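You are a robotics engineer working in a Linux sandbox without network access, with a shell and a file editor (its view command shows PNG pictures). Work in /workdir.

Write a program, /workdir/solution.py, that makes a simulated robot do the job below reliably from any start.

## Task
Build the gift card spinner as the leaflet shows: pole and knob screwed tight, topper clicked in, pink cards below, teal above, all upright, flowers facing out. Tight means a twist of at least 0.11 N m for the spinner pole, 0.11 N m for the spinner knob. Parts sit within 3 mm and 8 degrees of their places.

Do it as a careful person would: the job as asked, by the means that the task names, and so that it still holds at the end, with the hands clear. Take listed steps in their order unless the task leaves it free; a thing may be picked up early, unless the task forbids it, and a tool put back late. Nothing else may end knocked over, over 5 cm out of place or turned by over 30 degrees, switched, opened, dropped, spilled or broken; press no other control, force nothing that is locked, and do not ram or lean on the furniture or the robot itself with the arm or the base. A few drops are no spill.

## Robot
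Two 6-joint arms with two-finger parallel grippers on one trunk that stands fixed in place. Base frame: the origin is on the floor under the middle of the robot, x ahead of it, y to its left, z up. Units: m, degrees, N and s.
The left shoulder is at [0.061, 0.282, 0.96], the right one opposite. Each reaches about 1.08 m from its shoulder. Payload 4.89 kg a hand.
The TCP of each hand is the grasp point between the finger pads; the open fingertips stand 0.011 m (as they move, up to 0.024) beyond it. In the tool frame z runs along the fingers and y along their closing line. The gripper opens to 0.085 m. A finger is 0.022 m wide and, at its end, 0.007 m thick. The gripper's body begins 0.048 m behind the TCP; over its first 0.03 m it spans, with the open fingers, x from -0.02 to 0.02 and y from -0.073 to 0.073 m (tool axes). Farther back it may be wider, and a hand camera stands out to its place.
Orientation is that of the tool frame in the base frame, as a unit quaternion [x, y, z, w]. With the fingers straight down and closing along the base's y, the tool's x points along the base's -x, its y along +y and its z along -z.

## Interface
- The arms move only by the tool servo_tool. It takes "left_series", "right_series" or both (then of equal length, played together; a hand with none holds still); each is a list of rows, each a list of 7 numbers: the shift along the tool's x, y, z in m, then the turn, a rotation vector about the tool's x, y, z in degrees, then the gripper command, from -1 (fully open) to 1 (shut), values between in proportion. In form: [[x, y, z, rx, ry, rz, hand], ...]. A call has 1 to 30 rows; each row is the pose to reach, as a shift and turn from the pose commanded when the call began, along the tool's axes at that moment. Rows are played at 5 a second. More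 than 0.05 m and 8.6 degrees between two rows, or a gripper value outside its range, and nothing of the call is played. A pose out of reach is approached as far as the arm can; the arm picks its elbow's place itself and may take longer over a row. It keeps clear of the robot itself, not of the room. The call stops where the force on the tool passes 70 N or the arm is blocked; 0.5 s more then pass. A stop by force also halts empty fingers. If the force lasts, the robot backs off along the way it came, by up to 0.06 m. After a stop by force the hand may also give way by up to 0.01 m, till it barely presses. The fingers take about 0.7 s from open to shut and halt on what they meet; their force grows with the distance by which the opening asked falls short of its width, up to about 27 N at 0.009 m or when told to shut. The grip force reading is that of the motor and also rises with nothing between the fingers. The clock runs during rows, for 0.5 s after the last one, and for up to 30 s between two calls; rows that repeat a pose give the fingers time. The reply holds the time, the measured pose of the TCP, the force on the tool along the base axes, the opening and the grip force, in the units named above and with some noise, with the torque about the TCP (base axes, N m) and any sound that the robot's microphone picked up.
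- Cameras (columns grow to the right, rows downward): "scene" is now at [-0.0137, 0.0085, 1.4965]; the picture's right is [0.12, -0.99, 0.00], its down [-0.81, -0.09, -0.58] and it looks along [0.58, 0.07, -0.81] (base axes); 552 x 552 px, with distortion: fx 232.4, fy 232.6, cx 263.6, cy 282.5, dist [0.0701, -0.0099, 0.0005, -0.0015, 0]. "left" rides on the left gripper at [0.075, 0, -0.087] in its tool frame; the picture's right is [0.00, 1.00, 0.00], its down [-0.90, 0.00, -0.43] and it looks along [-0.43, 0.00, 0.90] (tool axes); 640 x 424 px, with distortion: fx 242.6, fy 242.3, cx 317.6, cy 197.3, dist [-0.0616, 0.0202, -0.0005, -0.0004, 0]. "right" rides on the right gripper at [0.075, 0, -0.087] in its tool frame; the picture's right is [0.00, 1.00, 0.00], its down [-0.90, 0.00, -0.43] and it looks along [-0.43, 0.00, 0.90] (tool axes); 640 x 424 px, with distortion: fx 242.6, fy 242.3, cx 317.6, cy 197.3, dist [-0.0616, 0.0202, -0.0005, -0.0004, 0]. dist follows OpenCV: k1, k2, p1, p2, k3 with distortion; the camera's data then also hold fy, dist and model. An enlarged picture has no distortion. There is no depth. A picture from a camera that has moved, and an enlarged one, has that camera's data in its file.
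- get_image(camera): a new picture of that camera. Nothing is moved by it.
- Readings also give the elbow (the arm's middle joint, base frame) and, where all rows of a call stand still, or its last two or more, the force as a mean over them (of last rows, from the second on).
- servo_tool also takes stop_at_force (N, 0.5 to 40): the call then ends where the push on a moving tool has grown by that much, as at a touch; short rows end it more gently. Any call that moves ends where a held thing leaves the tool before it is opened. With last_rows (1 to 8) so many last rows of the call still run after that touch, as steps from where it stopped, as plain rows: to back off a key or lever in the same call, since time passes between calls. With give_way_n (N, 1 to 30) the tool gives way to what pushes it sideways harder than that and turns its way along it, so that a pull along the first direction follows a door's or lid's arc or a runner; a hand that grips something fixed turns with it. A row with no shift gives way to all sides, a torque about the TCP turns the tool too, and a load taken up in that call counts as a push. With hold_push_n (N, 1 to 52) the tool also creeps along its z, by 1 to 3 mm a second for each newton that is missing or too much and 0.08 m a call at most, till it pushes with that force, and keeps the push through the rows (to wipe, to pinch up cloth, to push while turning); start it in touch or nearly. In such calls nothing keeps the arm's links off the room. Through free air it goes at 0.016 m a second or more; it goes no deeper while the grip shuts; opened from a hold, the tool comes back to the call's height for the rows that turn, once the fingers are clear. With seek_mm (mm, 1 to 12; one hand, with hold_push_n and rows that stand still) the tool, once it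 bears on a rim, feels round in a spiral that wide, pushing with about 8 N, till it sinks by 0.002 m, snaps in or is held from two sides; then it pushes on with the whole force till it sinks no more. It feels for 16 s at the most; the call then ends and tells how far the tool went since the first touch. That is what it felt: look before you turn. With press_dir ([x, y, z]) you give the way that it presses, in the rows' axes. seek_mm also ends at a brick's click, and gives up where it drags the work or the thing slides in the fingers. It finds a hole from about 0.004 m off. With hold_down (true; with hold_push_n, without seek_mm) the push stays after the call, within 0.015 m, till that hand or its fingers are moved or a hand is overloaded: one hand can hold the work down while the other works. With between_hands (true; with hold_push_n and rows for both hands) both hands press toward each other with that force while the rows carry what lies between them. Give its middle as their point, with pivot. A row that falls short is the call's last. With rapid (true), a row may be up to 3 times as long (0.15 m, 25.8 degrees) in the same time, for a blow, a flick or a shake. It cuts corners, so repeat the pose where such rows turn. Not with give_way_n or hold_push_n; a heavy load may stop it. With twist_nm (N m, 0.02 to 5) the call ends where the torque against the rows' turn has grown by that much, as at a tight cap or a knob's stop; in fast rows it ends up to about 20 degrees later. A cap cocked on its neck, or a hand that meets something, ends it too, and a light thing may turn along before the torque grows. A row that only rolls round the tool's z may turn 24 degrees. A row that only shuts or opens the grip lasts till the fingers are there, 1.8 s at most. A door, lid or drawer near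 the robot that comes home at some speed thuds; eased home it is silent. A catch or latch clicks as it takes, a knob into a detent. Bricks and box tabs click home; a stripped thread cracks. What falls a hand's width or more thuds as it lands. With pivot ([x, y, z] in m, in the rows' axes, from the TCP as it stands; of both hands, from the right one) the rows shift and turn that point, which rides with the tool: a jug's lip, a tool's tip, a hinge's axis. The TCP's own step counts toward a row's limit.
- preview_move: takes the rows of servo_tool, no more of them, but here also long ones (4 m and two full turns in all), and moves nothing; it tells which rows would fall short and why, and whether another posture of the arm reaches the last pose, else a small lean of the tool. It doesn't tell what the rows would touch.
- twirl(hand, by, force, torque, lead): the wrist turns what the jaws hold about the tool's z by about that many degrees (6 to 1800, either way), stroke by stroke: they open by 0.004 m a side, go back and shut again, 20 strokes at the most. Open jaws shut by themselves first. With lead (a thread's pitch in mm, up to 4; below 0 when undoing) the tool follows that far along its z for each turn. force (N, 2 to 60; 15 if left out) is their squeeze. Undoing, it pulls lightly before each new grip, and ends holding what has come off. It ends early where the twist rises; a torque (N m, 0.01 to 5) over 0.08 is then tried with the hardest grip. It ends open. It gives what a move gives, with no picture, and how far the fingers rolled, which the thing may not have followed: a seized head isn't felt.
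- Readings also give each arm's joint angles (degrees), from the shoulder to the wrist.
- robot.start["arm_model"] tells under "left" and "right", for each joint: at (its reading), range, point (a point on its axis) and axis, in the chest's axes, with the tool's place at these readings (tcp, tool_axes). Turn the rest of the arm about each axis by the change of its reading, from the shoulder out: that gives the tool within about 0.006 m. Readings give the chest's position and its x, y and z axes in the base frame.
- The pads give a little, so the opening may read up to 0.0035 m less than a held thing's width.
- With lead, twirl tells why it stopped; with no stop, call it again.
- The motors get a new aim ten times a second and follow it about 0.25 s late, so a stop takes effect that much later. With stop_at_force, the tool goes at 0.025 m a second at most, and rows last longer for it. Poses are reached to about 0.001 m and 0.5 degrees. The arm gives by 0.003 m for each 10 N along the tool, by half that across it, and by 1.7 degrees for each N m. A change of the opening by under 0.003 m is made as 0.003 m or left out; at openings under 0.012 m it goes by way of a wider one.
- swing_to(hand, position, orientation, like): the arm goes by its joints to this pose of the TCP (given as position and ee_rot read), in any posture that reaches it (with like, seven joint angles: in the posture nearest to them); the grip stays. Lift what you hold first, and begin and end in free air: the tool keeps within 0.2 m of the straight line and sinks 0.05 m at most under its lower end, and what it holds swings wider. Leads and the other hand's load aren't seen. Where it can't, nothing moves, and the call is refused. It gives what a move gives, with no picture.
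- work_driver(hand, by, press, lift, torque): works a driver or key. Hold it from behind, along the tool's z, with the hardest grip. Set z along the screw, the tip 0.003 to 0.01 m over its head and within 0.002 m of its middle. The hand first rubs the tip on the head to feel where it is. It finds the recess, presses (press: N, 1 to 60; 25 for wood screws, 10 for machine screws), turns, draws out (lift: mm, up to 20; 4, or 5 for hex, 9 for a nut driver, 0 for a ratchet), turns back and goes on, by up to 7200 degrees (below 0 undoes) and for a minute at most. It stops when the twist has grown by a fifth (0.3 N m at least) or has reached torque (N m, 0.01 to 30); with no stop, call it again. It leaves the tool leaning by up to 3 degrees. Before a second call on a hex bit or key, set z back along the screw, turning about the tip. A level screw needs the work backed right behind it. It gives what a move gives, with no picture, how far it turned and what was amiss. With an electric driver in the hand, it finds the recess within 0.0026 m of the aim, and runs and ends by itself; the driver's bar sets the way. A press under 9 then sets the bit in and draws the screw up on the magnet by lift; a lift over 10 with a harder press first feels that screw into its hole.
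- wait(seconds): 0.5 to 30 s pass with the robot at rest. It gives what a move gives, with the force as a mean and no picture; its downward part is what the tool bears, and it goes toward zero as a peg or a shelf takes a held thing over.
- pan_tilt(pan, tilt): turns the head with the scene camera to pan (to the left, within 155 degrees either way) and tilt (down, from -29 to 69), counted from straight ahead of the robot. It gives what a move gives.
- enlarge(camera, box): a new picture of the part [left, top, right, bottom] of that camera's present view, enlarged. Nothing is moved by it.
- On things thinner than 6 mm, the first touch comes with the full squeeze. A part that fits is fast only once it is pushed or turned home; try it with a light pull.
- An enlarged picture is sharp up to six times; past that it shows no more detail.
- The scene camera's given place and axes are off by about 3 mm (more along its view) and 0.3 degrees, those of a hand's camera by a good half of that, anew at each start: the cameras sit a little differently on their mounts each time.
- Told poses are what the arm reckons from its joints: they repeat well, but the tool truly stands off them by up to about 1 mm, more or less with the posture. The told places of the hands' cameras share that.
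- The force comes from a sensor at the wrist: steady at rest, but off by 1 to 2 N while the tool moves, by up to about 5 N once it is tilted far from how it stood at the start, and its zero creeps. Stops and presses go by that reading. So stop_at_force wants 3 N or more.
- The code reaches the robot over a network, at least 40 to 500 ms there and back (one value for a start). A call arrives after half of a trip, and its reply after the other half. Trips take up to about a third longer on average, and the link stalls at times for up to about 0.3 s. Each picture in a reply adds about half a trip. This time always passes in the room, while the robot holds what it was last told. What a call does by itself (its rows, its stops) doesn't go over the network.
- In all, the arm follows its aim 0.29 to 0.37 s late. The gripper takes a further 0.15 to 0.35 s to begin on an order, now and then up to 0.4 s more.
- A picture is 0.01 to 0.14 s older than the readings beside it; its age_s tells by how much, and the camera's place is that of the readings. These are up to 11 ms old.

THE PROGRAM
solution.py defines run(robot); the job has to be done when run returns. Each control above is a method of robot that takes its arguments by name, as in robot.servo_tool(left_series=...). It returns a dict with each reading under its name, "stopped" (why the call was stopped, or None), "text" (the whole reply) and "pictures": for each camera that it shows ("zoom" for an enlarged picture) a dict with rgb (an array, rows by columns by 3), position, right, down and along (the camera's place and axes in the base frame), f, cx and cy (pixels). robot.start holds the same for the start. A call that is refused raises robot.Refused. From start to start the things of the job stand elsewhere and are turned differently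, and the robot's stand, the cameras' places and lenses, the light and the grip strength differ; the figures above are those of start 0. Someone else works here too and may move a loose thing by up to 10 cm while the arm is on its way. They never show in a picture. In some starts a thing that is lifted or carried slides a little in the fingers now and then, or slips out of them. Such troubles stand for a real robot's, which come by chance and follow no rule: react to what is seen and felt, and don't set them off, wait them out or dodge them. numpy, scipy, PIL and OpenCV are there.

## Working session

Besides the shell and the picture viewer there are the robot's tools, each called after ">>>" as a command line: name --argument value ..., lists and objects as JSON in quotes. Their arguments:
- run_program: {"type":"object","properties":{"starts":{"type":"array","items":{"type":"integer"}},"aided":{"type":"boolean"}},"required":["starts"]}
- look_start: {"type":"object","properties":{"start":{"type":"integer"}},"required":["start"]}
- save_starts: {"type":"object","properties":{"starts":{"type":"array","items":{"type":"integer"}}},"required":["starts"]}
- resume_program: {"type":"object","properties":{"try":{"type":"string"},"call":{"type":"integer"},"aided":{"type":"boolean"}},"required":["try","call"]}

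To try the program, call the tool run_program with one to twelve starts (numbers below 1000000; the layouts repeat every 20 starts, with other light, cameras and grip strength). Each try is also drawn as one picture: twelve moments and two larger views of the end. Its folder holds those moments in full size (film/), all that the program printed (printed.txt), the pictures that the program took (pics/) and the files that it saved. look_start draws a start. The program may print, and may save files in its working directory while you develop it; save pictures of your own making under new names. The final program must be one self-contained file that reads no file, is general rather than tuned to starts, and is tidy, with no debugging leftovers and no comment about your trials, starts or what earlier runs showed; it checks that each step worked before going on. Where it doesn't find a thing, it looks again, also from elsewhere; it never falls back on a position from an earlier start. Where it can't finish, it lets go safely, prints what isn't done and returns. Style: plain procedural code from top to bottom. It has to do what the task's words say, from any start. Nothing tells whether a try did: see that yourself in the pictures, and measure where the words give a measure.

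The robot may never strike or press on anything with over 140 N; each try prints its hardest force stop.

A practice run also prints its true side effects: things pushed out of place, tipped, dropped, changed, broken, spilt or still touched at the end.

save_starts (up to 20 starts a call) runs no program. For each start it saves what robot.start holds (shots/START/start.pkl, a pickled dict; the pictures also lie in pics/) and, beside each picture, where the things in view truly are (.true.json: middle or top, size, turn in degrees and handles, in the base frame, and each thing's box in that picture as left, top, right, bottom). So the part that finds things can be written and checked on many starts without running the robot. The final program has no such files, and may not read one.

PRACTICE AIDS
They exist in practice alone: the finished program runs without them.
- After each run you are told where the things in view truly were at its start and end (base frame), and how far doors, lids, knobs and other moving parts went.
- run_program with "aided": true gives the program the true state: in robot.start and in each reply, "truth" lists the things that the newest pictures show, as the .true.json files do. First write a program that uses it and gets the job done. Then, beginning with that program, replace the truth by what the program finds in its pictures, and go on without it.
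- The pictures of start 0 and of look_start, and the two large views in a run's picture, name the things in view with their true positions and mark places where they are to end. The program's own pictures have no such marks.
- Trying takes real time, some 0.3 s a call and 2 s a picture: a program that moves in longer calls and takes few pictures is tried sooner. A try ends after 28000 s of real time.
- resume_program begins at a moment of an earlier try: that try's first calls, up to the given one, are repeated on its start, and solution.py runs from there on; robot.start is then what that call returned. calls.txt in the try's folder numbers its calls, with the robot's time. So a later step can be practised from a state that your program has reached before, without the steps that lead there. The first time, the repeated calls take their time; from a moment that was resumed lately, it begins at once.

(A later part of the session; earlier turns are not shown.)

```bash
cd /workdir && cat src/c_fit.py dev/t39.py dev/lib.py dev/replay.py dev/log.py; ls runs 2>/dev/null | tail -30; ls
```

```text
# ---------------------------------------------------------------- fitting models to pictures

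def project(view, points):
    local = apply(view["into"], points)
    return local[..., :2] * (view["f"] / np.maximum(local[..., 2:], 0.01)) + view["centre"]


def lookup(image, pixels):
    """The image's values at pixels, given as rows by columns by (u, v)."""
    return cv2.remap(image, pixels.astype(np.float32), None, cv2.INTER_LINEAR, borderMode=cv2.BORDER_REPLICATE)


def in_picture(view, pixels, border=3):
    return np.all((pixels > border) & (pixels < np.array(view["image"].shape[1::-1]) - 1 - border), axis=-1)


def on_show(view, pixels):
    return in_picture(view, pixels) & (lookup(view["past fingers"], pixels / 4) > 0.99)


def hidden(points, eye, solids, pose=np.eye(4), behind=False):
    """Which points have one of the solids before them (or, with behind, anywhere on their line of sight)."""
    back = inverse(pose)
    eye = apply(back, eye)
    rays = apply(back, points) - eye
    result = np.zeros(len(rays), bool)
    limit = 9 if behind else 1 - 0.0015 / np.linalg.norm(rays, axis=1)
    for planes in solids:
        rates = planes[:, :3] @ rays.T + 1e-12
        shares = -(planes @ [*eye, 1] + 0.0001)[:, None] / rates
        enter = np.where(rates < 0, shares, 0).max(0)
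        result |= (enter < np.where(rates > 0, shares, 9).min(0)) & (enter < limit)
    return result


def outline(shape, pose, view, others=()):
    """The model's edges that the view can show: points, directions, outward normals, lengths, on the rim or not."""
    eye = apply(inverse(pose), view["pose"][:3, 3])
    sight = eye - shape["points"]
    sight /= np.linalg.norm(sight, axis=1)[:, None]
    facing_a, facing_b = np.sum(shape["face_a"] * sight, 1), np.sum(shape["face_b"] * sight, 1)
    contour = (facing_a > 0) != (facing_b > 0)
    pixel = np.linalg.norm(eye - shape["middle"]) / view["f"]
    keep = np.flatnonzero(contour | (shape["coarsest"] > pixel) & (facing_a > 0.1) & (facing_b > 0.1))
    keep = keep[~hidden(shape["points"][keep], eye, shape["solids"])]
    points = apply(pose, shape["points"][keep])
    seen = in_picture(view, project(view, points))
    for solids, place in (view["hand"], *others):
        if seen.any():
            seen[seen] = ~hidden(points[seen], view["pose"][:3, 3], solids, place)
    keep, points = keep[seen], points[seen]
    out = np.cross(shape["along"][keep], sight[keep])
    foreshortening = np.linalg.norm(out, axis=1) + 1e-9
    out *= (np.sign(np.sum(out * (shape["face_a"] + shape["face_b"])[keep], 1) + 1e-9) / foreshortening)[:, None]
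    rim = contour[keep] & ~hidden(shape["points"][keep] + 0.0015 * out, eye, shape["solids"], behind=True)
    return {"points": points, "along": shape["along"][keep] @ pose[:3, :3].T, "out": out @ pose[:3, :3].T,
            "length": shape["length"][keep] * foreshortening, "rim": rim, "colour": shape["colour"][keep]}


def edge_profiles(edges, view, offsets):
    """How much the picture looks like each edge, at each offset along the edge's normal."""
    across = edges["points"][:, None] + offsets[:, None] * edges["out"][:, None]
    pixels = [project(view, across + slide * edges["along"][:, None] * edges["length"][:, None, None])
              for slide in (0, -0.4, -0.2, 0.2, 0.4)]
    colours = sum(lookup(view["image"], p) for p in pixels) / len(pixels)
    light = colours.mean(2)
    light_weight = np.where(edges["rim"], np.array(list(COLOURS.values()))[edges["colour"]], 1)
    colours -= ((1 - light_weight[:, None]) * light)[..., None]
    pixel = np.linalg.norm(edges["points"].mean(0) - view["pose"][:3, 3]) / view["f"]
    step = offsets[1] - offsets[0]
    width = max(1.2 * pixel, 0.0003, 0.8 * step) / step
    slope = np.linalg.norm(ndimage.gaussian_filter1d(colours, width, axis=1, order=1), axis=2) * width
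    level = 0.25 + ndimage.gaussian_filter1d(light, 3 * width, axis=1)
    strength = slope / (slope + level * (0.01 + 0.02 * light_weight[:, None]))
    strength *= (slope / (ndimage.maximum_filter1d(slope, 2 * int(2 * width) + 1, axis=1) + 1e-6)) ** 3
    likeness = sum(lookup(view["colours"][colour], pixels[0]) * (edges["colour"] == i)[:, None]
                   for i, colour in enumerate(COLOURS) if i in edges["colour"])
    gap = int(max(2.5 * pixel, 0.001) / step + 1)
    inside, outside = (ndimage.shift(likeness, (0, way * gap), order=0, mode="nearest") for way in (1, -1))
    return strength * np.where(edges["rim"][:, None], 0.3 + 0.7 * inside * (1 - 0.5 * outside), 0.6)


def moved(pose, middle, motion):
    """The pose after a shift (motion[:3]) and a turn about the middle (motion[3:], in radians)."""
    axes = cv2.Rodrigues(np.array(motion[3:]))[0]
    return frame(middle + motion[:3] - axes @ middle, axes) @ pose


def shift(direction, span):
    return np.r_[span * np.asarray(direction), 0, 0, 0]


def twist(axis, span):
    return np.r_[0, 0, 0, np.radians(span) * np.asarray(axis)]


def solve_edges(profiles, offsets, rates, weights, amounts, widths):
    """The amounts of motion that bring the edges onto the nearest peaks in their profiles."""
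    before, level, after = profiles[:, :-2], profiles[:, 1:-1], profiles[:, 2:]
    rows, columns = np.nonzero((level > before) & (level >= after) & (level > 0.05))
    before, level, after = before[rows, columns], level[rows, columns], after[rows, columns]
    peaks = offsets[columns + 1] + (offsets[1] - offsets[0]) * (after - before) / (4 * level - 2 * (before + after))
    for width in widths:
        misses = peaks - rates[rows] @ amounts
        near = level ** 2 * np.exp(-0.5 * (misses / width) ** 2)
        trust = weights[rows] * near ** 2 / (np.bincount(rows, near)[rows] + 1e-9)
        pulls = rates[rows].T * trust
        amounts = amounts + np.linalg.solve(pulls @ rates[rows] + 1e-10 * np.eye(len(amounts)), pulls @ misses)
    return amounts


def fit_round(shape, pose, views, freedoms, others, count):
    """The best few poses within the freedoms at which the model's edges lie on the pictures', each with its mark."""
    middle = apply(pose, shape["middle"])
    parts = [(view, outline(shape, pose, view, others)) for view in views]
    parts = [(view, edges) for view, edges in parts if len(edges["points"]) > 5]
    if not parts:
        return [(pose, 0.0)]
    rates = np.vstack([np.c_[edges["out"], np.cross(edges["points"] - middle, edges["out"])] @ freedoms.T
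                       for _, edges in parts])
    weights = np.concatenate([edges["length"] * np.where(edges["colour"] == PALE, 0.4, 1) for _, edges in parts])
    weights /= weights.sum()
    offsets = np.linspace(-1, 1, 81) * (np.linalg.norm(rates, axis=1).max() + 0.002)
    step = offsets[1] - offsets[0]
    profiles = np.vstack([edge_profiles(edges, view, offsets) for view, edges in parts])

    def mark(table, amounts):
        columns = np.clip(np.rint(amounts @ rates.T / step + 40), 0, 80).astype(int)
        return table[np.arange(len(rates)), columns] @ weights

    ticks = np.linspace(-1, 1, {1: 41, 2: 31, 3: 13, 4: 9, 5: 7, 6: 5}[len(freedoms)])
    trials = np.stack(np.meshgrid(*[ticks] * len(freedoms)), -1)
    blur = max(0.3 * (ticks[1] - ticks[0]) * np.linalg.norm(rates, axis=1).mean(), step)
    marks = mark(ndimage.gaussian_filter1d(profiles, blur / step, axis=1), trials)
    marks *= 1 - 0.03 * np.sum(trials ** 2, -1)
    peaks = marks == ndimage.maximum_filter(marks, 3)
    solutions = [solve_edges(profiles, offsets, rates, weights, trial, np.geomspace(2 * blur, max(step, 0.0003), 10))
                 for trial in trials[peaks][np.argsort(-marks[peaks])[:count]]]
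    profiles = ndimage.maximum_filter1d(profiles, 2 * int(0.0004 / step) + 1, axis=1)
    return [(moved(pose, middle, amounts @ freedoms), float(mark(profiles, amounts))) for amounts in solutions]


def fit(shape, pose, views, freedoms, others=(), rounds=3, rivals=1):
    """Moves the model within the freedoms (shifts and twists) onto the pictures. Gives its pose and a mark, 0 to 1."""
    results = [(pose, 0.0)]
    for i in range(rounds):
        results = [result for pose, _ in results
                   for result in fit_round(shape, pose, views, np.array(freedoms) / 3 ** i, others, 1 if i else rivals)]
        results = sorted(results, key=lambda result: -result[1])[:rivals if i < 2 else 1]
    return results[0]


exec(open('/workdir/dev/lib.py').read())
run='runs/019_start77'; pose=frame([.65,-.239,TABLE]); ims=[]
views=[view_of(run,int(f[-8:-5])) for f in sorted(glob.glob(f'{run}/v???.json')) if 14<=int(f[-8:-5])<=36]
ch=pillar_chart(views); i,j=np.unravel_index(np.argmin(np.linalg.norm(GRID-pose[:2,3],axis=2)),ch.shape); print('chart at truth',ch[i-2:i+3,j-2:j+3].max(),'max',ch.max())
peaks=np.argwhere((ch==ndimage.maximum_filter(ch,9))&(ch>.12)); print(sorted([(round(float(ch[tuple(p)]),2),GRID[tuple(p)].round(3).tolist()) for p in peaks])[::-1][:10])
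for v in views:
    p=project(v,apply(pose,[[0,0,.05]]))
    if in_picture(v,p,5).all():
        print(v['n'],v['pose'][:3,3],on_show(v,p[None]),fit(MODELS['pole'],pose,[v],level_freedoms('pole',pose,.004,0))[1])
        ims.append(np.ascontiguousarray(draw(v,[('pole',pose)],3,100,1.1))); cv2.putText(ims[-1],f"{v['n']}",(5,30),0,.9,(255,0,0),2)
print([v['n'] for v in nearest_views(views,middle_of('pole',pose))], fit(MODELS['pole'],pose,nearest_views(views,middle_of('pole',pose)),level_freedoms('pole',pose,.008,0)))
sheet(ims,'m.png',3,(500,420))
import glob, json, sys, time
from PIL import Image
for _f in sorted(glob.glob('/workdir/src/*.py')):
    exec(compile(open(_f).read(), _f, 'exec'))
np.set_printoptions(precision=4, suppress=True, linewidth=160)
NAMES={'spinner foot':'foot','bearing ring':'ring','card carousel':'carousel','spinner pole':'pole','spinner knob':'knob','price topper':'topper','gift card pack':'card','slotted card holder':'holder'}
def load(path, hand=None, table=None):
    d=json.load(open(path+'.json')); d['rgb']=np.array(Image.open(path+'.png').convert('RGB'))
    if 'read' in d:
        r=d['read']
        hand=hand or min(HANDS,key=lambda h:np.linalg.norm(np.array(r[h+'_position'])-d['position']))
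        tool=frame(r[hand+'_position'],Rotation.from_quat(r[hand+'_ee_rot']).as_matrix()); w=r[hand+'_grip_width']
    else: tool=frame([0,0,5]); w=.085
    v=make_view(d,tool,w,table); v['rgb']=d['rgb']; v['truth']=d.get('truth') or []; v['name']=path; v['side']=hand; v['w']=w
    return v
def tpose(t, kind=None):
    kind=kind or NAMES[t['name']]; c=np.array(t['centre']); yaw=t['yaw']
    if kind in('card','pink','teal'): return frame([c[0],c[1],c[2]-.038],turn(Z,yaw-90))
    if kind=='holder': return frame([c[0],c[1],TABLE],turn(Z,yaw-90))
    if t['tilt']<10: return frame([c[0],c[1],t['foot_top_z'][0]],turn(Z,yaw))
    if kind=='knob': R=turn(Z,yaw+180)@turn(Y,90); return frame(c-R@[0,0,.018],R)
    if kind=='topper': R=turn(Z,yaw-90)@turn(Y,96); return frame(c-R@[0,0,.0275],R)
def draw(v, items, sc=2, crop=None, gain=1.0):
    im=np.clip(v['rgb'].astype(np.float32)*gain,0,255).astype(np.uint8)
    im=cv2.resize(im,None,fx=sc,fy=sc,interpolation=cv2.INTER_CUBIC); allp=[]
    for kind,pose in items:
        e=outline(MODELS[kind],pose,v,[(MODELS[k]['solids'],p) for k,p in items if p is not pose])
        if not len(e['points']): continue
        p=(project(v,e['points'])+.5)*sc-.5; allp.append(p)
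        for q,r in zip(p,e['rim']): cv2.circle(im,(int(round(q[0])),int(round(q[1]))),2,(0,255,0) if r else (255,255,0),-1)
    if crop and allp:
        p=np.vstack(allp); lo=np.maximum(p.min(0)-crop,0).astype(int); hi=(p.max(0)+crop).astype(int); im=im[lo[1]:hi[1],lo[0]:hi[0]]
    return im[::-1,::-1]
def sheet(ims, out, cols=3, size=(640,480)):
    W=np.zeros((size[1]*((len(ims)+cols-1)//cols),size[0]*cols,3),np.uint8)
    for k,i in enumerate(ims):
        s=min(size[0]/i.shape[1],size[1]/i.shape[0]); i=cv2.resize(np.ascontiguousarray(i),None,fx=s,fy=s,interpolation=cv2.INTER_AREA if s<1 else cv2.INTER_CUBIC)[:size[1],:size[0]]
        W[(k//cols)*size[1]:(k//cols)*size[1]+i.shape[0],(k%cols)*size[0]:(k%cols)*size[0]+i.shape[1]]=i
    Image.fromarray(W).save(out)
FRESH=True
@functools.cache
def table_of(run,h):
    for f in sorted(glob.glob(f'{run}/v???.json')):
        if json.load(open(f))['side']==h: return view_of(run,int(f[-8:-5]),True)['table_colour']
def view_of(run, n, first=False):
    d=json.load(open(f'{run}/v{n:03d}.json'))
    cand=sorted(glob.glob(f'{run}/pics/*_zoom.json'),key=lambda f:(len(f),f)); vs=sorted(glob.glob(f'{run}/v*.json'),key=lambda f:(len(f),f))
    f=cand[vs.index(f'{run}/v{n:03d}.json')-len(vs)]
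    d['rgb']=np.array(Image.open(f[:-4]+'png').convert('RGB')); r=d['read']; h=d['side']
    M=np.array(d['mount']) if 'mount' in d else frame(np.array([.07475,0,-.08664])-OLD.get(run.split('start')[1]+h[0],np.zeros(3))*np.array(.001),turn(Y,-25.51)@turn(Z,90))
    v=make_view(d,frame(r[h+'_position'],camera_axes(d)@M[:3,:3].T),M,hand_model(round(1000*min(r[h+'_grip_width'],.085)))['solids'][:-2],table_of(run,h) if FRESH and not first else None if FRESH else np.float32(d['table']))
    v.update(rgb=d['rgb'],truth=d.get('truth') or [],side=h,n=n,w=r[h+'_grip_width']); return v
def fits_of(run):
    F=[json.loads(l) for l in open(run+'/fits.jsonl')]
    for f in F: f.update({k:np.array(f[k]) for k in('pose','start','motion') if k in f})
    return F
def ruled(im, x0, y0, px, step=5):
    im=np.ascontiguousarray(np.clip(im,0,255).astype(np.uint8))
    for x in range(int(np.ceil(x0)),int(x0+im.shape[1]/px)+1):
        u=int((x-x0)*px); cv2.line(im,(u,0),(u,im.shape[0] if x%step==0 else 8),(255,0,0),1)
        if x%step==0: cv2.putText(im,str(x),(u+2,24),0,.5,(0,255,0),1)
    for y in range(int(np.ceil(y0)),int(y0+im.shape[0]/px)+1):
        u=int((y-y0)*px); cv2.line(im,(0,u),(im.shape[1] if y%step==0 else 8,u),(255,0,0),1)
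        if y%step==0: cv2.putText(im,str(y),(10,u-2),0,.5,(0,255,0),1)
    return im
OLD={'0l':(-.2,.91,-1.4),'0r':(1.93,.05,-1.3),'3l':(2.6,.35,-1.48),'3r':(1.53,.79,-1.9),'7l':(2.65,.67,-1.8),'7r':(-1.5,.18,3.9),'8l':(1.5,1.7,.23),'8r':(-.45,.65,.5),'12l':(-.57,-1.1,1.27),'12r':(-.48,.07,3.2),'10l':(1.28,-1.16,-1.2),'10r':(.92,.28,1.8)}
import pickle
def restore(run,n):
    STATE.clear(); STATE.update(refuted=[],variants=itertools.cycle((0,1,-1))); STATE.update(pickle.load(open(f'/workdir/runs/{run}/s{n:03d}.pkl','rb')))
# replay.py mode kinds run... : re-runs the recorded close measurements with the present code; prints those that miss the truth
exec(open('/workdir/dev/lib.py').read())
mode,kinds=sys.argv[1],sys.argv[2].split(','); V=int(__import__('os').environ.get('V',0))
def truth_err(v,t):
    k=t['kind']; P=t['pose']; tr=[x for x in v['truth'] if NAMES.get(x['name'])==('card' if k in CARDS else k)]
    if not tr: return None
    mid=middle_of(k,P); x=min(tr,key=lambda x:np.linalg.norm(x['centre']-mid)); e=np.array(x['centre'])-mid; e[2]+={'foot':.003}.get(k,0)
    dy=wrap(x['yaw']-heading(P[:3,1] if k in CARDS or k=='topper' else P[:3,0]),MODELS[k]['period'] or 180) if MODELS[k]['period'] else 0
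    return 1000*e,dy,x['tilt']-np.degrees(np.arccos(min(1,P[2,2]))) if k!='knob' else 0
R=[]; t0=time.time()
for run in sys.argv[3:]:
    run='runs/'+run; seen=set()
    for f in fits_of(run):
        b=f['before'][f['first']]; n=f['views'][0]; fr=np.array(f['freedoms'])
        if n in seen or len(f['views'])>1: continue
        seen.add(n)
        m={'held':'held','built':'built'}.get(b['state']) or ('seat' if b['pose'][2][3]>.755 and b['kind'] not in('knob',) or b['pose'][2][3]>.8 else 'loose')
        if m!=mode or (b['kind'] not in kinds and kinds!=['all']): continue
        v=view_of(run,n)
        STATE.update(refuted=[],things=[dict(x,pose=np.array(x['pose'])) for x in f['before']],slots=[np.array(s) for s in f['slots']]); t=STATE['things'][f['first']]
        look_at=lambda *a:v; marks=[]
        _m=measure
        def measure(*a,**k): r=_m(*a,**k); marks.append(round(r,2)); return r
        try:
            if m=='held': t.update(hand=v['side'],held=inverse(v['tool'])@t['pose']); check_hold(t)
            elif m=='loose': measure([t],[v],list(fr))
            elif m=='built':
                C=[x for x in STATE['things'] if x['state']=='built' and x['kind']=='carousel']
                for x in STATE['things']:
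                    if x['state']=='built' and x['kind'] in CARDS: x['host']=min(C,key=lambda c:abs(c['pose'][2,3]-x['pose'][2,3]))
                sight_spinner(v); t=(spinner_parts()[:1]+sorted(C,key=lambda c:c['pose'][2,3]))[-1]
            elif m=='seat':
                _s=sight_spinner; sight_spinner=lambda v:None
                try: marks.append('%.1f'%(1000*height_off_seat(dict(thing=t,hand=v['side'],host={'pose':t['pose']},seat=np.eye(4)))))
                finally: sight_spinner=_s
        except Trouble as e: marks.append(str(e))
        measure=_m
        r=truth_err(v,t)
        if r is None: continue
        e,dy,dt=r; R.append([np.linalg.norm(e[:2]),abs(e[2]),abs(dy),max(x for x in marks if isinstance(x,float))])
        if V or np.linalg.norm(e[:2])>2 or abs(e[2])>2 or abs(dy)>1.8 or abs(dt)>2 or R[-1][3]<.36: print(run[5:],n,t['kind'],np.round(e,1),'dyaw %.1f dtilt %.1f'%(dy,dt),marks,flush=True)
R=np.array(R); print(len(R),'median xy,z,yaw,mark',np.median(R,0),'90%',np.percentile(R,90,axis=0),'10% mark',np.percentile(R[:,3],10),'%.2f s each'%((time.time()-t0)/len(R)))


# ================= dev logging
import json as _json, time as _time, traceback as _tb, pickle as _pickle
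np.set_printoptions(precision=4, suppress=True, linewidth=200)
_LOG = {'n': 0, 'v': 0, 't0': _time.time(), 'truth': {}}
_NAMES = {'spinner foot':'foot','bearing ring':'ring','card carousel':'carousel','spinner pole':'pole','spinner knob':'knob','price topper':'topper','gift card pack':'card','sign block':'block'}
def log(*a):
    with open('log.txt', 'a') as f:
        print('[%d %.0fs]' % (_LOG['n'], STATE['reading'].get('time_s', 0) if STATE else 0), *a, file=f)
def brief(p): 
    y, pi = tool_angles(p); return '(%.4f %.4f %.4f y%.1f p%.1f)' % (*p[:3, 3], y, pi)
def tb(p): return '(%.4f %.4f %.4f x%.1f t%.1f/%.0f)' % (*p[:3, 3], heading(p[:3, 0]), np.degrees(np.arccos(np.clip(p[2, 2], -1, 1))), heading(p[:3, 2]))
def mm(v): return '[' + ' '.join('%.1f' % (1000 * x) for x in v) + ']'
_call = call
def call(control, **kw):
    _LOG['n'] += 1
    r = _call(control, **kw)
    _LOG['last'] = r
    extra = [l for l in r['text'].split('\n') if not l.startswith(('left_', 'right_', 'chest', 'head', 'time_s')) and 'joints allow' not in l and l.strip()]
    extra = [e.replace('the force on the tool changed by as much as was asked', 'TOUCH').split('; the commanded pose')[0] for e in extra]
    if control != 'enlarge' and (r['stopped'] or extra): log('   reply', control, [e[:230] for e in extra] or r['stopped'], {k: v for k, v in r.items() if 'sound' in k} or '')
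    return r
_look = look
def look(hand, points=None):
    v = _look(hand, points); r = _LOG['last']
    d = {k: np.array(x).tolist() for k, x in r['pictures']['zoom'].items() if k not in ('rgb', 'model')}
    d['read'] = {k: x for k, x in STATE['reading'].items() if k.startswith(('left_', 'right_', 'time'))}
    d.update(truth=r.get('truth'), side=hand, mount=STATE[hand]['mount'].tolist(), table=np.array(STATE[hand]['table colour']).tolist(), call=_LOG['n'])
    _LOG['v'] += 1; v['n'] = _LOG['n']; v['truth'] = r.get('truth') or []
    _json.dump(d, open('v%03d.json' % _LOG['n'], 'w'))
    return v
def _things(): return [dict(kind=t['kind'], pose=t['pose'].tolist(), state=t['state']) for t in STATE['things']]
_fit = fit
def fit(shape, pose, views, freedoms, others=(), **kw):
    q, m = _fit(shape, pose, views, freedoms, others, **kw)
    _LOG['fit'] = (pose, q, m)
    return q, m
_measure = measure
def measure(things, views, freedoms, least=SEEN):
    before = _things()
    m = _measure(things, views, freedoms, least); p, q, _ = _LOG['fit']
    if not views: return m
    t = things[0]; d = inverse(p) @ q; move = (q - p)[:3, 3]
    if t['state'] == 'held': move = tool_of(t['hand'])[:3, :3].T @ move
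    tr = [x for x in views[0]['truth'] if _NAMES.get(x['name']) == ('card' if t['kind'] in CARDS else t['kind'])]
    mid = middle_of(t['kind'], q); tr = min(tr, key=lambda x: np.linalg.norm(x['centre'] - mid)) if tr else None
    log('  fit', t['state'], t['kind'] + '+%d' % (len(things) - 1) * (len(things) > 1), 'v%d' % views[0]['n'], tb(q), 'd', mm(move), '%.1fdeg' % np.degrees(Rotation.from_matrix(d[:3, :3]).magnitude()), 'mark %.2f' % m + '!' * (m <= least),
        'true%s t%d' % (mm(tr['centre'] - mid), tr['tilt']) if tr else '')
    with open('fits.jsonl', 'a') as f: print(_json.dumps(dict(views=[v['n'] for v in views], which=[i for i, x in enumerate(STATE['things']) if among(x, things)], first=[x is t for x in STATE['things']].index(True), before=before, slots=np.array(STATE['slots']).tolist(), motion=(q @ inverse(p)).tolist(), mark=m, freedoms=np.array(freedoms).tolist())), file=f)
    return m
_search = search
def search(kind, views, *a, **kw):
    f = _search(kind, views, *a, **kw)
    tr = {tuple(x['centre']) for v in views for x in v['truth'] if _NAMES.get(x['name']) == ('card' if kind in CARDS else kind)}
    err = lambda x: '%.0f' % (1000 * min(np.linalg.norm(c - middle_of(kind, x['pose'])) for c in tr)) if tr else ''
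    log('  search', kind, 'v%d-%d' % (views[0]['n'], views[-1]['n']), [(np.round(middle_of(kind, x['pose']), 3).tolist(), round(float(x['mark']), 2), err(x)) for x in sorted(f, key=lambda x: -x['mark'])[:min(COUNTS[kind], 2) + 1]])
    return f
_calibrate = calibrate
def calibrate(hand):
    _calibrate(hand); log('  mount', hand, mm(STATE[hand]['mount'][:3, 3]), '%.2f' % _LOG['fit'][2])
_play = play
def play(hand, poses, **options):
    s = _play(hand, poses, **options)
    if options: log('  play', {k: v for k, v in options.items() if k != 'press_dir'}, 'off', mm((tool_of(hand) - poses[-1])[:3, 3]), 'F', STATE['reading'][hand + '_contact_force'], 'M', STATE['reading'][hand + '_moment'])
    return s
_follow = follow
def follow(hand, poses):
    try: _follow(hand, poses)
    except Trouble:
        log('  FOLLOW', len(poses), brief(poses[0]), brief(poses[-1]), 'at', brief(tool_of(hand)), _LOG['last']['text'].replace('\n', ' | ')); raise
_set_opening = set_opening
def set_opening(hand, opening):
    _set_opening(hand, opening)
    if opening < width_of(hand) - .003: log('  grip %.4f' % width_of(hand), STATE['reading'][hand + '_gripper_force'], 'F', STATE['reading'][hand + '_contact_force'])
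_carry = carry
def carry(way):
    t = way['thing']
    log('CARRY', t['kind'], t['state'], way['hand'], brief(t['pose'] @ way['grip']), '->', 'SPINNER' if way['host'] else 'table', brief(way['tool']), 'cost %.1f' % way['cost'])
    return _carry(way)
_prw = right_way_round
def right_way_round(thing, view):
    kind, pose = thing['kind'], thing['pose']
    extra = np.round(seam_strengths(pose, view), 3) if kind == 'knob' else '-' if kind in CARDS else ''
    r = _prw(thing, view)
    if r is not pose or len(extra): log('  way round', r is not pose, extra, thing.get('checked', ''))
    return r
_take_stock = take_stock
def take_stock():
    _pickle.dump({k: ({a: b for a, b in v.items() if a != 'pictures'} if k == 'reading' else v) for k, v in STATE.items() if k not in ('robot', 'variants')}, open('s%03d.pkl' % _LOG['n'], 'wb'))
    _take_stock()
_attempt = attempt
def attempt(step, *a):
    def logged():
        try: step(*a)
        except (Trouble, STATE['robot'].Refused) as e:
            log('TROUBLE', step.__name__, e); _LOG['troubles'] = _LOG.get('troubles', 0) + 1
            if _LOG['troubles'] > MOST_TROUBLES: raise RuntimeError('dev: too many troubles')
            raise
    return _attempt(logged)
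_find_in_place = find_in_place
def find_in_place(kind, views):
    f = _find_in_place(kind, views); log('  in place', kind, [(tb(x['pose']), round(x['mark'], 2)) for x in f]); return f
_search_strays = search_strays
def search_strays(kind, views, place):
    f = _search_strays(kind, views, place)
    tr = {(tuple(x['centre']), x['tilt']) for v in views for x in v['truth'] if _NAMES.get(x['name']) == ('card' if kind in CARDS else kind) and apart(x['centre'], place) < .08}
    log('  STRAY', kind, [v['n'] for v in views], place, [(np.round(middle_of(kind, x['pose']), 3).tolist(), int(np.degrees(np.arccos(x['pose'][2, 2]))), round(float(x['mark']), 2)) for x in sorted(f, key=lambda x: -x['mark'])[:2]], 'true', tr)
    return f
_way_to_drag = way_to_drag
def way_to_drag(thing):
    w = _way_to_drag(thing); log('DRAG', thing['kind'], tb(thing['pose']), '%.1f' % w['cost'], *([w['hand'], brief(w['tool']), w['step']] if w['cost'] < np.inf else [])); return w
MOST_TROUBLES = 7
_run = run
def run(robot):
    try: _run(robot)
    except Exception:
        log(_tb.format_exc()); print('EXC', _tb.format_exc().strip().split('\n')[-1])
    log('END built', len(things_that_are('built')), 'real %.0f' % (_time.time() - _LOG['t0']))
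016_start35
016_start36
016_start37
016_start38
016_start39
016_start4
017_start41
017_start43
017_start45
017_start47
017_start48
017_start49
017_start52
017_start53
018_start60
018_start61
018_start62
018_start63
018_start64
018_start65
018_start66
018_start67
019_start69
019_start70
019_start71
019_start72
019_start73
019_start75
019_start77
019_start80
__pycache__
all.png
build.sh
dev
m.png
m1.png
m2.png
o1.txt
o2.txt
pics
runs
shots
solution.py
src
src_ctx2
src_ctx3
src_ctx4
src_ctx5
src_ctx6
src_ctx7a
src_ctx7b
start0
tool_layout.py
x1.py
```

```bash
cd /workdir && grep -n -A14 "^STANCES" src/b_models.py; grep -n -B3 -A12 "^FITTINGS\|^GRIPS" src/*.py | cut -c1-170; cat src/c_aview.py; ls runs | wc -l; ls runs | cut -c1-3 | uniq -c
```

```text
143:STANCES = {
144-    "foot": [(0, 0, 0, "brown", 0.012)],
145-    "carousel": [(0, 0, 90, "black", 0.02), (90, 0.0585, 360, "black", 0.11)],
146-    "pink": [(0, 0.008, 180, "pink", 0.077), (0, 0, 180, "pink", 0.069), (90, 0.003, 180, "pink", 0.003)],
147-    "teal": [(0, 0.008, 180, "teal", 0.077), (0, 0, 180, "teal", 0.069), (90, 0.003, 180, "teal", 0.003)],
148-    "topper": [(96, 0.0085, 360, "white", 0.005)],
149-    "ring": [(0, 0, 0, "white", 0.008), (90, 0.015, 180, "white", 0.015)],
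150-    "pole": [(0, 0, 0, "pale", 0.04), (90, 0.0125, 360, "grey", 0.0125)],
151-    "block": [(0, 0, 90, "brown", 0.015)],
152-    "knob": [(90, 0.014, 180, "brown", 0.014), (0, 0, 0, "brown", 0.02), (180, 0.036, 0, "brown", 0.02)],
153-}
154-
155-
156-# The edges of the wide open finger pads that the hand's camera sees, in the tool frame.
157-PAD_LINES = [(X, [(11, 43.55, -26), (11, 43.55, 7), (11, 48.55, 7), (11, 48.55, -26)]),
src/h_plan.py-1-# ---------------------------------------------------------------- planning how to carry a thing
src/h_plan.py-2-
src/h_plan.py-3-# For each kind of thing: the height on its z at which the pads take it, and its width there.
src/h_plan.py:4:GRIPS = {"foot": (0.048, 0.01), "carousel": (0.027, 0.024), "pink": (0.066, 0.056), "teal": (0.066, 0.056),
src/h_plan.py-5-         "topper": (0.042, 0.0555), "ring": (0.0155, 0.03), "pole": (0.074, 0.025), "knob": (0.024, 0.028)}
src/h_plan.py-6-# For each part: how far it slides from its first touch to its seat, how much of that is screwed or pressed,
src/h_plan.py-7-# and by how much the fingers may lean while they put it in.
src/h_plan.py:8:FITTINGS = {"ring": (0.059, 0, 0), "carousel": (0.047, 0, 0), "pole": (0.012, 0.005, 0), "knob": (0.012, 0.007, 0),
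src/h_plan.py-9-            "pink": (0.022, 0, 50), "teal": (0.022, 0, 50), "topper": (0.014, 0.004, 65)}
src/h_plan.py-10-SLACK = 0.016
src/h_plan.py-11-
src/h_plan.py-12-
src/h_plan.py-13-def fingertips(kind, tool):
src/h_plan.py-14-    """The height of the lowest corner of the fingertips, when they are round the thing."""
src/h_plan.py-15-    width = GRIPS[kind][1]
src/h_plan.py-16-    corners = itertools.product((-0.011, 0.011), (-width / 2 - SLACK, width / 2 + SLACK), [finger_tip(width)])
src/h_plan.py-17-    return apply(tool, list(corners))[:, 2].min()
src/h_plan.py-18-
src/h_plan.py-19-
src/h_plan.py-20-def grip_on(kind, pose):
# ---------------------------------------------------------------- pictures

def colour_maps(image):
    """How much each pixel looks like each material. The image is divided by the table's colour."""
    logs = np.log(cv2.GaussianBlur(image, (0, 0), 0.8) + 0.03)
    light, red, blue = logs.mean(2), logs[..., 0] - logs[..., 1], logs[..., 2] - logs[..., 1]
    grey = expit((blue - 0.15) / 0.03) * expit((red + 0.45) / 0.04) * expit((-0.02 - red) / 0.03)
    bright = 0.6 * expit((light - 0.25) / 0.08) + 0.4 * expit((light + 0.35) / 0.08)
    return {"grey": grey, "white": grey * bright, "black": grey * expit(-(light + 0.1) / 0.1),
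            "pink": expit(red / 0.03) * expit((blue - 0.3) / 0.04), "teal": expit((-0.5 - red) / 0.05),
            "brown": expit((red - 0.06) / 0.02) * expit((0.22 - blue) / 0.03),
            "pale": expit((0.1 - np.abs(red)) / 0.03) * expit((0.18 - np.abs(blue + 0.03)) / 0.03)}


def make_view(picture, tool, mount, hand_solids, table_colour):
    rgb, camera = picture["rgb"].astype(np.float32), tool @ mount
    view = {"f": picture["f"], "centre": np.array([picture["cx"], picture["cy"]]), "pose": camera,
            "into": inverse(camera), "tool": tool, "hand": (hand_solids, tool), "image": rgb}
    columns, rows = np.meshgrid(np.arange(0, rgb.shape[1] + 4, 4), np.arange(0, rgb.shape[0] + 4, 4))
    rays = np.c_[(np.c_[columns.ravel(), rows.ravel()] - view["centre"]) / view["f"], np.ones(rows.size)]
    covered = hidden(apply(view["pose"], rays), view["pose"][:3, 3], *view["hand"]).reshape(rows.shape)
    view["past fingers"] = np.float32(~ndimage.binary_dilation(covered))
    if table_colour is None:
        pixels = project(view, np.concatenate(np.meshgrid(np.linspace(0.65, 0.95), np.linspace(-0.3, 0.3), TABLE), 2))
        table_colour = np.median(lookup(rgb, pixels)[on_show(view, pixels)], axis=0)
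    view.update(table_colour=table_colour, image=rgb / table_colour)
    view["colours"] = colour_maps(view["image"])
    return view


90
      1 002
      1 003
      1 004
      1 005
      1 006
      1 007
      1 008
      3 009
     12 010
      8 011
      6 012
      6 013
      8 014
      8 015
      8 016
      8 017
      8 018
      8 019
```

```bash
cd /workdir && cat dev/t38.py; cat dev/ed.py; grep -n "search pole\|search knob" runs/01[6-9]*/log.txt | awk -F: '!s[$1$3]++' | grep -v "v[0-9][0-9][0-9]" | cut -c1-220 | head -70
```

```text
# natural slides: truth against the prior at the first look of each hold
exec(open('/workdir/dev/lib.py').read())
tot=0
for run in sorted(glob.glob('runs/01[4-9]_start*')+glob.glob('runs/02*_start*')):
    if not glob.glob(run+'/fits.jsonl'): continue
    seen=set(); cnt=0
    for f in fits_of(run):
        b=f['before'][f['first']]; n=f['views'][0]
        if n in seen or len(f['views'])>1: continue
        seen.add(n)
        if b['state']!='held': continue
        d=json.load(open(f'{run}/v{n:03d}.json')); k=b['kind']; P=np.array(b['pose'])
        tr=[x for x in d['truth'] if NAMES.get(x['name'])==('card' if k in CARDS else k)]
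        if not tr: continue
        mid=middle_of(k,P); x=min(tr,key=lambda x:np.linalg.norm(x['centre']-mid)); e=np.array(x['centre'])-mid; e[2]+={'foot':.003}.get(k,0)
        r=d['read']; h=d['side']; R=Rotation.from_quat(r[h+'_ee_rot']).as_matrix(); dt=x['tilt']-np.degrees(np.arccos(min(1,P[2,2])))
        if k=='knob': dt=wrap(dt,180) if abs(P[2,2])>.5 else dt
        tot+=1
        if np.linalg.norm(e)>.0032 or abs(dt)>2.2: print(run[5:],n,k,'base',np.round(1000*e,1),'tool',np.round(1000*R.T@e,1),'dtilt %.1f'%dt,'pitch %.0f'%tool_angles(frame(axes=R))[1])
print(tot)
def sub(p,a,b):
    p='/workdir/'+(p if '/' in p else 'src/'+p); s=open(p).read(); assert s.count(a)>=1,(p,a); open(p,'w').write(s.replace(a,b))
def cut(p,a,b,new=''):
    p='/workdir/'+(p if '/' in p else 'src/'+p); s=open(p).read(); i=s.index(a); j=s.index(b,i) if b else len(s); open(p,'w').write(s[:i]+new+s[j:])
runs/016_start10/log.txt:9:[36 71s]   search pole [14, 16, 18, 21, 23, 27, 29, 31, 34, 36] [([0.896, -0.09, 0.804], 0.45, '2'), ([0.724, 0.736, 0.752], 0.32, '843')]
runs/016_start10/log.txt:10:[36 71s]   search knob [14, 16, 18, 21, 23, 27, 29, 31, 34, 36] [([0.672, 0.239, 0.754], 0.73, '1'), ([0.916, -0.255, 0.754], 0.38, '551')]
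runs/016_start34/log.txt:9:[36 79s]   search pole [14, 16, 18, 21, 23, 27, 29, 31, 34, 36] [([0.764, -0.189, 0.804], 0.47, '1'), ([0.656, 0.732, 0.752], 0.29, '928')]
runs/016_start34/log.txt:10:[36 79s]   search knob [14, 16, 18, 21, 23, 27, 29, 31, 34, 36] [([0.744, 0.134, 0.754], 0.76, '3'), ([0.77, -0.252, 0.754], 0.39, '389')]
runs/016_start35/log.txt:9:[36 68s]   search pole [14, 16, 18, 21, 23, 27, 29, 31, 34, 36] [([0.798, -0.237, 0.804], 0.42, '1'), ([0.727, 0.314, 0.804], 0.3, '555')]
runs/016_start35/log.txt:10:[36 68s]   search knob [14, 16, 18, 21, 23, 27, 29, 31, 34, 36] [([0.634, -0.026, 0.754], 0.66, '1'), ([0.771, -0.305, 0.754], 0.37, '311')]
runs/016_start36/log.txt:9:[36 78s]   search pole [14, 16, 18, 21, 23, 27, 29, 31, 34, 36] [([0.697, -0.183, 0.804], 0.47, '1'), ([0.623, 0.735, 0.752], 0.29, '922')]
runs/016_start36/log.txt:10:[36 78s]   search knob [14, 16, 18, 21, 23, 27, 29, 31, 34, 36] [([0.902, 0.161, 0.754], 0.57, '0'), ([0.77, -0.259, 0.754], 0.42, '440')]
runs/016_start37/log.txt:9:[36 71s]   search pole [14, 16, 18, 21, 23, 27, 29, 31, 34, 36] [([0.65, -0.239, 0.804], 0.45, '1'), ([0.659, 0.735, 0.752], 0.27, '976')]
runs/016_start37/log.txt:10:[36 71s]   search knob [14, 16, 18, 21, 23, 27, 29, 31, 34, 36] [([0.59, 0.347, 0.754], 0.66, '1'), ([0.772, -0.252, 0.754], 0.36, '627')]
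runs/016_start38/log.txt:9:[36 78s]   search pole [14, 16, 18, 21, 23, 27, 29, 31, 34, 36] [([0.799, -0.112, 0.804], 0.45, '1'), ([0.753, -0.357, 0.804], 0.29, '251')]
runs/016_start38/log.txt:10:[36 78s]   search knob [14, 16, 18, 21, 23, 27, 29, 31, 34, 36] [([0.905, 0.251, 0.754], 0.61, '1'), ([0.819, -0.211, 0.754], 0.41, '470')]
runs/016_start39/log.txt:9:[36 72s]   search pole [14, 16, 18, 21, 23, 27, 29, 31, 34, 36] [([0.848, 0.023, 0.804], 0.49, '2'), ([0.663, -0.312, 0.804], 0.31, '383')]
runs/016_start39/log.txt:10:[36 72s]   search knob [14, 16, 18, 21, 23, 27, 29, 31, 34, 36] [([0.874, 0.177, 0.754], 0.68, '2'), ([0.82, -0.157, 0.754], 0.41, '338')]
runs/016_start4/log.txt:9:[36 73s]   search pole [14, 16, 18, 21, 23, 27, 29, 31, 34, 36] [([0.84, -0.202, 0.804], 0.43, '1'), ([0.854, -0.403, 0.804], 0.32, '201')]
runs/016_start4/log.txt:10:[36 73s]   search knob [14, 16, 18, 21, 23, 27, 29, 31, 34, 36] [([0.939, 0.23, 0.754], 0.6, '2'), ([0.868, -0.306, 0.754], 0.34, '542')]
runs/017_start41/log.txt:9:[36 70s]   search pole [14, 16, 18, 21, 23, 27, 29, 31, 34, 36] [([0.776, -0.009, 0.804], 0.5, '1'), ([0.706, -0.248, 0.804], 0.26, '248')]
runs/017_start41/log.txt:10:[36 70s]   search knob [14, 16, 18, 21, 23, 27, 29, 31, 34, 36] [([0.659, 0.199, 0.754], 0.7, '1'), ([0.821, -0.108, 0.754], 0.42, '346')]
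runs/017_start41/log.txt:97:[168 369s]   search knob [146, 148, 150, 153, 155, 159, 161, 163, 166, 168] [([0.756, 0.114, 0.754], 0.74, '1'), ([1.143, -0.41, 0.754], 0.17, '651')]
runs/017_start43/log.txt:9:[36 72s]   search pole [14, 16, 18, 21, 23, 27, 29, 31, 34, 36] [([0.766, -0.204, 0.804], 0.43, '1'), ([0.813, -0.404, 0.804], 0.28, '205')]
runs/017_start43/log.txt:10:[36 72s]   search knob [14, 16, 18, 21, 23, 27, 29, 31, 34, 36] [([0.612, 0.363, 0.754], 0.77, '0'), ([0.869, -0.259, 0.754], 0.4, '673')]
runs/017_start45/log.txt:9:[36 76s]   search pole [14, 16, 18, 21, 23, 27, 29, 31, 34, 36] [([0.691, -0.288, 0.804], 0.47, '1'), ([0.555, -0.353, 0.804], 0.31, '152')]
runs/017_start45/log.txt:10:[36 76s]   search knob [14, 16, 18, 21, 23, 27, 29, 31, 34, 36] [([0.728, -0.222, 0.754], 0.73, '1'), ([0.771, -0.302, 0.754], 0.4, '90')]
runs/017_start47/log.txt:9:[36 80s]   search pole [14, 16, 18, 21, 23, 27, 29, 31, 34, 36] [([0.72, -0.232, 0.804], 0.47, '1'), ([0.687, 0.737, 0.752], 0.31, '971')]
runs/017_start47/log.txt:10:[36 80s]   search knob [14, 16, 18, 21, 23, 27, 29, 31, 34, 36] [([0.553, 0.005, 0.754], 0.73, '1'), ([0.82, -0.254, 0.754], 0.4, '373')]
runs/017_start47/log.txt:106:[169 421s]   search pole [147, 149, 151, 154, 156, 160, 162, 164, 167, 169] [([0.713, -0.194, 0.804], 0.49, '2'), ([0.607, -0.347, 0.804], 0.31, '186')]
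runs/017_start48/log.txt:9:[36 72s]   search pole [14, 16, 18, 21, 23, 27, 29, 31, 34, 36] [([0.788, -0.115, 0.804], 0.45, '1'), ([1.048, -0.477, 0.804], 0.25, '446')]
runs/017_start48/log.txt:10:[36 72s]   search knob [14, 16, 18, 21, 23, 27, 29, 31, 34, 36] [([0.846, 0.154, 0.754], 0.67, '2'), ([0.772, -0.203, 0.754], 0.41, '364')]
runs/017_start48/log.txt:314:[429 1132s]   search knob [407, 409, 411, 414, 416, 420, 422, 424, 427, 429] [([0.856, 0.044, 0.758], 0.55, '0'), ([1.09, -0.601, 0.754], 0.17, '686')]
runs/017_start49/log.txt:9:[36 70s]   search pole [14, 16, 18, 21, 23, 27, 29, 31, 34, 36] [([0.775, -0.176, 0.804], 0.47, '1'), ([0.733, -0.433, 0.804], 0.25, '261')]
runs/017_start49/log.txt:10:[36 70s]   search knob [14, 16, 18, 21, 23, 27, 29, 31, 34, 36] [([0.747, 0.113, 0.754], 0.72, '0'), ([0.771, -0.309, 0.754], 0.39, '423')]
runs/017_start52/log.txt:9:[36 71s]   search pole [14, 16, 18, 21, 23, 27, 29, 31, 34, 36] [([0.94, -0.157, 0.804], 0.46, '1'), ([0.831, 0.223, 0.804], 0.27, '396')]
runs/017_start52/log.txt:10:[36 71s]   search knob [14, 16, 18, 21, 23, 27, 29, 31, 34, 36] [([0.926, 0.032, 0.754], 0.72, '2'), ([0.867, -0.303, 0.754], 0.33, '341')]
runs/017_start52/log.txt:217:[261 698s]   search knob [239, 241, 243, 246, 248, 252, 254, 256, 259, 261] [([0.699, -0.279, 0.758], 0.66, '0')]
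runs/017_start52/log.txt:236:[302 784s]   search knob [280, 282, 284, 287, 289, 293, 295, 297, 300, 302] [([0.714, -0.152, 0.754], 0.66, '1'), ([1.074, -0.375, 0.754], 0.14, '425')]
runs/017_start52/log.txt:272:[364 942s]   search knob [342, 344, 346, 349, 351, 355, 357, 359, 362, 364] [([0.809, -0.164, 0.754], 0.76, '1')]
runs/017_start52/log.txt:291:[407 1042s]   search knob [385, 387, 389, 392, 394, 398, 400, 402, 405, 407] [([0.768, -0.154, 0.754], 0.75, '0')]
runs/017_start53/log.txt:9:[36 67s]   search pole [14, 16, 18, 21, 23, 27, 29, 31, 34, 36] [([0.883, -0.027, 0.804], 0.44, '1'), ([0.679, -0.206, 0.804], 0.28, '272')]
runs/017_start53/log.txt:10:[36 67s]   search knob [14, 16, 18, 21, 23, 27, 29, 31, 34, 36] [([0.873, 0.408, 0.754], 0.64, '1'), ([0.819, -0.16, 0.754], 0.42, '572')]
runs/017_start53/log.txt:96:[144 294s]   search pole [122, 124, 126, 129, 131, 135, 137, 139, 142, 144] [([0.758, 0.145, 0.804], 0.45, '1'), ([0.682, 0.408, 0.804], 0.26, '273')]
runs/017_start53/log.txt:266:[334 818s]   search knob [312, 314, 316, 319, 321, 325, 327, 329, 332, 334] [([0.654, 0.234, 0.754], 0.72, '1'), ([1.114, -0.378, 0.754], 0.15, '766')]
runs/018_start60/log.txt:9:[36 67s]   search pole v14-36 [([0.845, -0.098, 0.804], 0.5, '2'), ([0.691, 0.217, 0.804], 0.29, '349')]
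runs/018_start60/log.txt:10:[36 67s]   search knob v14-36 [([0.717, 0.157, 0.754], 0.6, '3'), ([0.826, 0.107, 0.754], 0.41, '122')]
runs/018_start61/log.txt:9:[36 72s]   search pole v14-36 [([0.774, -0.01, 0.804], 0.47, '1'), ([0.704, -0.25, 0.804], 0.25, '250')]
runs/018_start61/log.txt:10:[36 72s]   search knob v14-36 [([0.66, 0.198, 0.754], 0.61, '1'), ([0.819, -0.101, 0.754], 0.4, '340')]
runs/018_start62/log.txt:9:[36 77s]   search pole v14-36 [([0.837, -0.089, 0.804], 0.47, '1'), ([0.742, -0.327, 0.804], 0.32, '257')]
runs/018_start62/log.txt:10:[36 77s]   search knob v14-36 [([0.916, 0.097, 0.754], 0.65, '2'), ([0.912, 0.096, 0.758], 0.39, '8')]
runs/018_start63/log.txt:9:[36 80s]   search pole v14-36 [([0.766, -0.204, 0.804], 0.47, '1'), ([0.781, 0.735, 0.752], 0.3, '941')]
runs/018_start63/log.txt:10:[36 80s]   search knob v14-36 [([0.611, 0.363, 0.754], 0.75, '1'), ([0.921, -0.037, 0.754], 0.47, '505')]
runs/018_start64/log.txt:9:[36 67s]   search pole v14-36 [([0.84, -0.202, 0.804], 0.47, '1'), ([0.855, -0.403, 0.804], 0.33, '202')]
runs/018_start64/log.txt:10:[36 67s]   search knob v14-36 [([0.941, 0.23, 0.754], 0.7, '1'), ([0.843, -0.073, 0.754], 0.42, '319')]
runs/018_start65/log.txt:9:[36 66s]   search pole v14-36 [([0.691, -0.289, 0.804], 0.45, '1'), ([0.553, -0.354, 0.804], 0.29, '154')]
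runs/018_start65/log.txt:10:[36 66s]   search knob v14-36 [([0.728, -0.223, 0.754], 0.71, '1'), ([0.771, -0.305, 0.754], 0.41, '93')]
runs/018_start66/log.txt:9:[36 80s]   search pole v14-36 [([0.826, -0.026, 0.804], 0.43, '1'), ([0.596, 0.01, 0.752], 0.33, '239')]
runs/018_start66/log.txt:10:[36 80s]   search knob v14-36 [([0.64, 0.493, 0.754], 0.68, '2'), ([0.864, 0.14, 0.754], 0.44, '417')]
runs/018_start67/log.txt:9:[36 68s]   search pole v14-36 [([0.719, -0.232, 0.804], 0.45, '1'), ([0.681, 0.735, 0.752], 0.31, '969')]
runs/018_start67/log.txt:10:[36 68s]   search knob v14-36 [([0.553, 0.004, 0.754], 0.71, '1'), ([0.739, -0.042, 0.754], 0.47, '193')]
runs/019_start69/log.txt:9:[36 65s]   search pole v14-36 [([0.774, -0.176, 0.804], 0.47, '1'), ([0.66, 0.312, 0.804], 0.29, '501')]
runs/019_start69/log.txt:10:[36 65s]   search knob v14-36 [([0.747, 0.112, 0.754], 0.79, '1'), ([0.771, -0.302, 0.754], 0.4, '415')]
runs/019_start70/log.txt:9:[36 71s]   search pole v14-36 [([0.896, -0.089, 0.804], 0.46, '1'), ([0.717, 0.281, 0.804], 0.26, '410')]
runs/019_start70/log.txt:10:[36 71s]   search knob v14-36 [([0.671, 0.239, 0.754], 0.78, '1'), ([0.947, 0.08, 0.754], 0.51, '320')]
runs/019_start71/log.txt:9:[36 81s]   search pole v14-36 [([0.919, 0.027, 0.804], 0.46, '3'), ([0.938, 0.044, 0.804], 0.28, '27')]
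runs/019_start71/log.txt:10:[36 81s]   search knob v14-36 [([0.97, 0.471, 0.754], 0.64, '1'), ([0.969, 0.466, 0.758], 0.43, '6')]
runs/019_start72/log.txt:9:[36 71s]   search pole v14-36 [([0.941, -0.157, 0.804], 0.46, '1'), ([0.71, -0.398, 0.804], 0.28, '334')]
runs/019_start72/log.txt:10:[36 71s]   search knob v14-36 [([0.927, 0.033, 0.754], 0.67, '1'), ([0.634, -0.066, 0.754], 0.37, '309')]
runs/019_start73/log.txt:9:[36 76s]   search pole v14-36 [([0.883, -0.025, 0.804], 0.43, '1'), ([0.89, -0.01, 0.804], 0.32, '18')]
runs/019_start73/log.txt:10:[36 76s]   search knob v14-36 [([0.874, 0.408, 0.754], 0.69, '1'), ([0.859, 0.104, 0.754], 0.49, '306')]
runs/019_start75/log.txt:9:[36 70s]   search pole v14-36 [([0.797, -0.236, 0.804], 0.46, '1'), ([0.69, 0.3, 0.804], 0.29, '548')]
runs/019_start75/log.txt:10:[36 70s]   search knob v14-36 [([0.635, -0.025, 0.754], 0.7, '1'), ([0.816, -0.076, 0.754], 0.43, '188')]
runs/019_start77/log.txt:9:[36 66s]   search pole v14-36 [([0.571, -0.348, 0.804], 0.28, '135'), ([0.636, -0.389, 0.804], 0.28, '151')]
```

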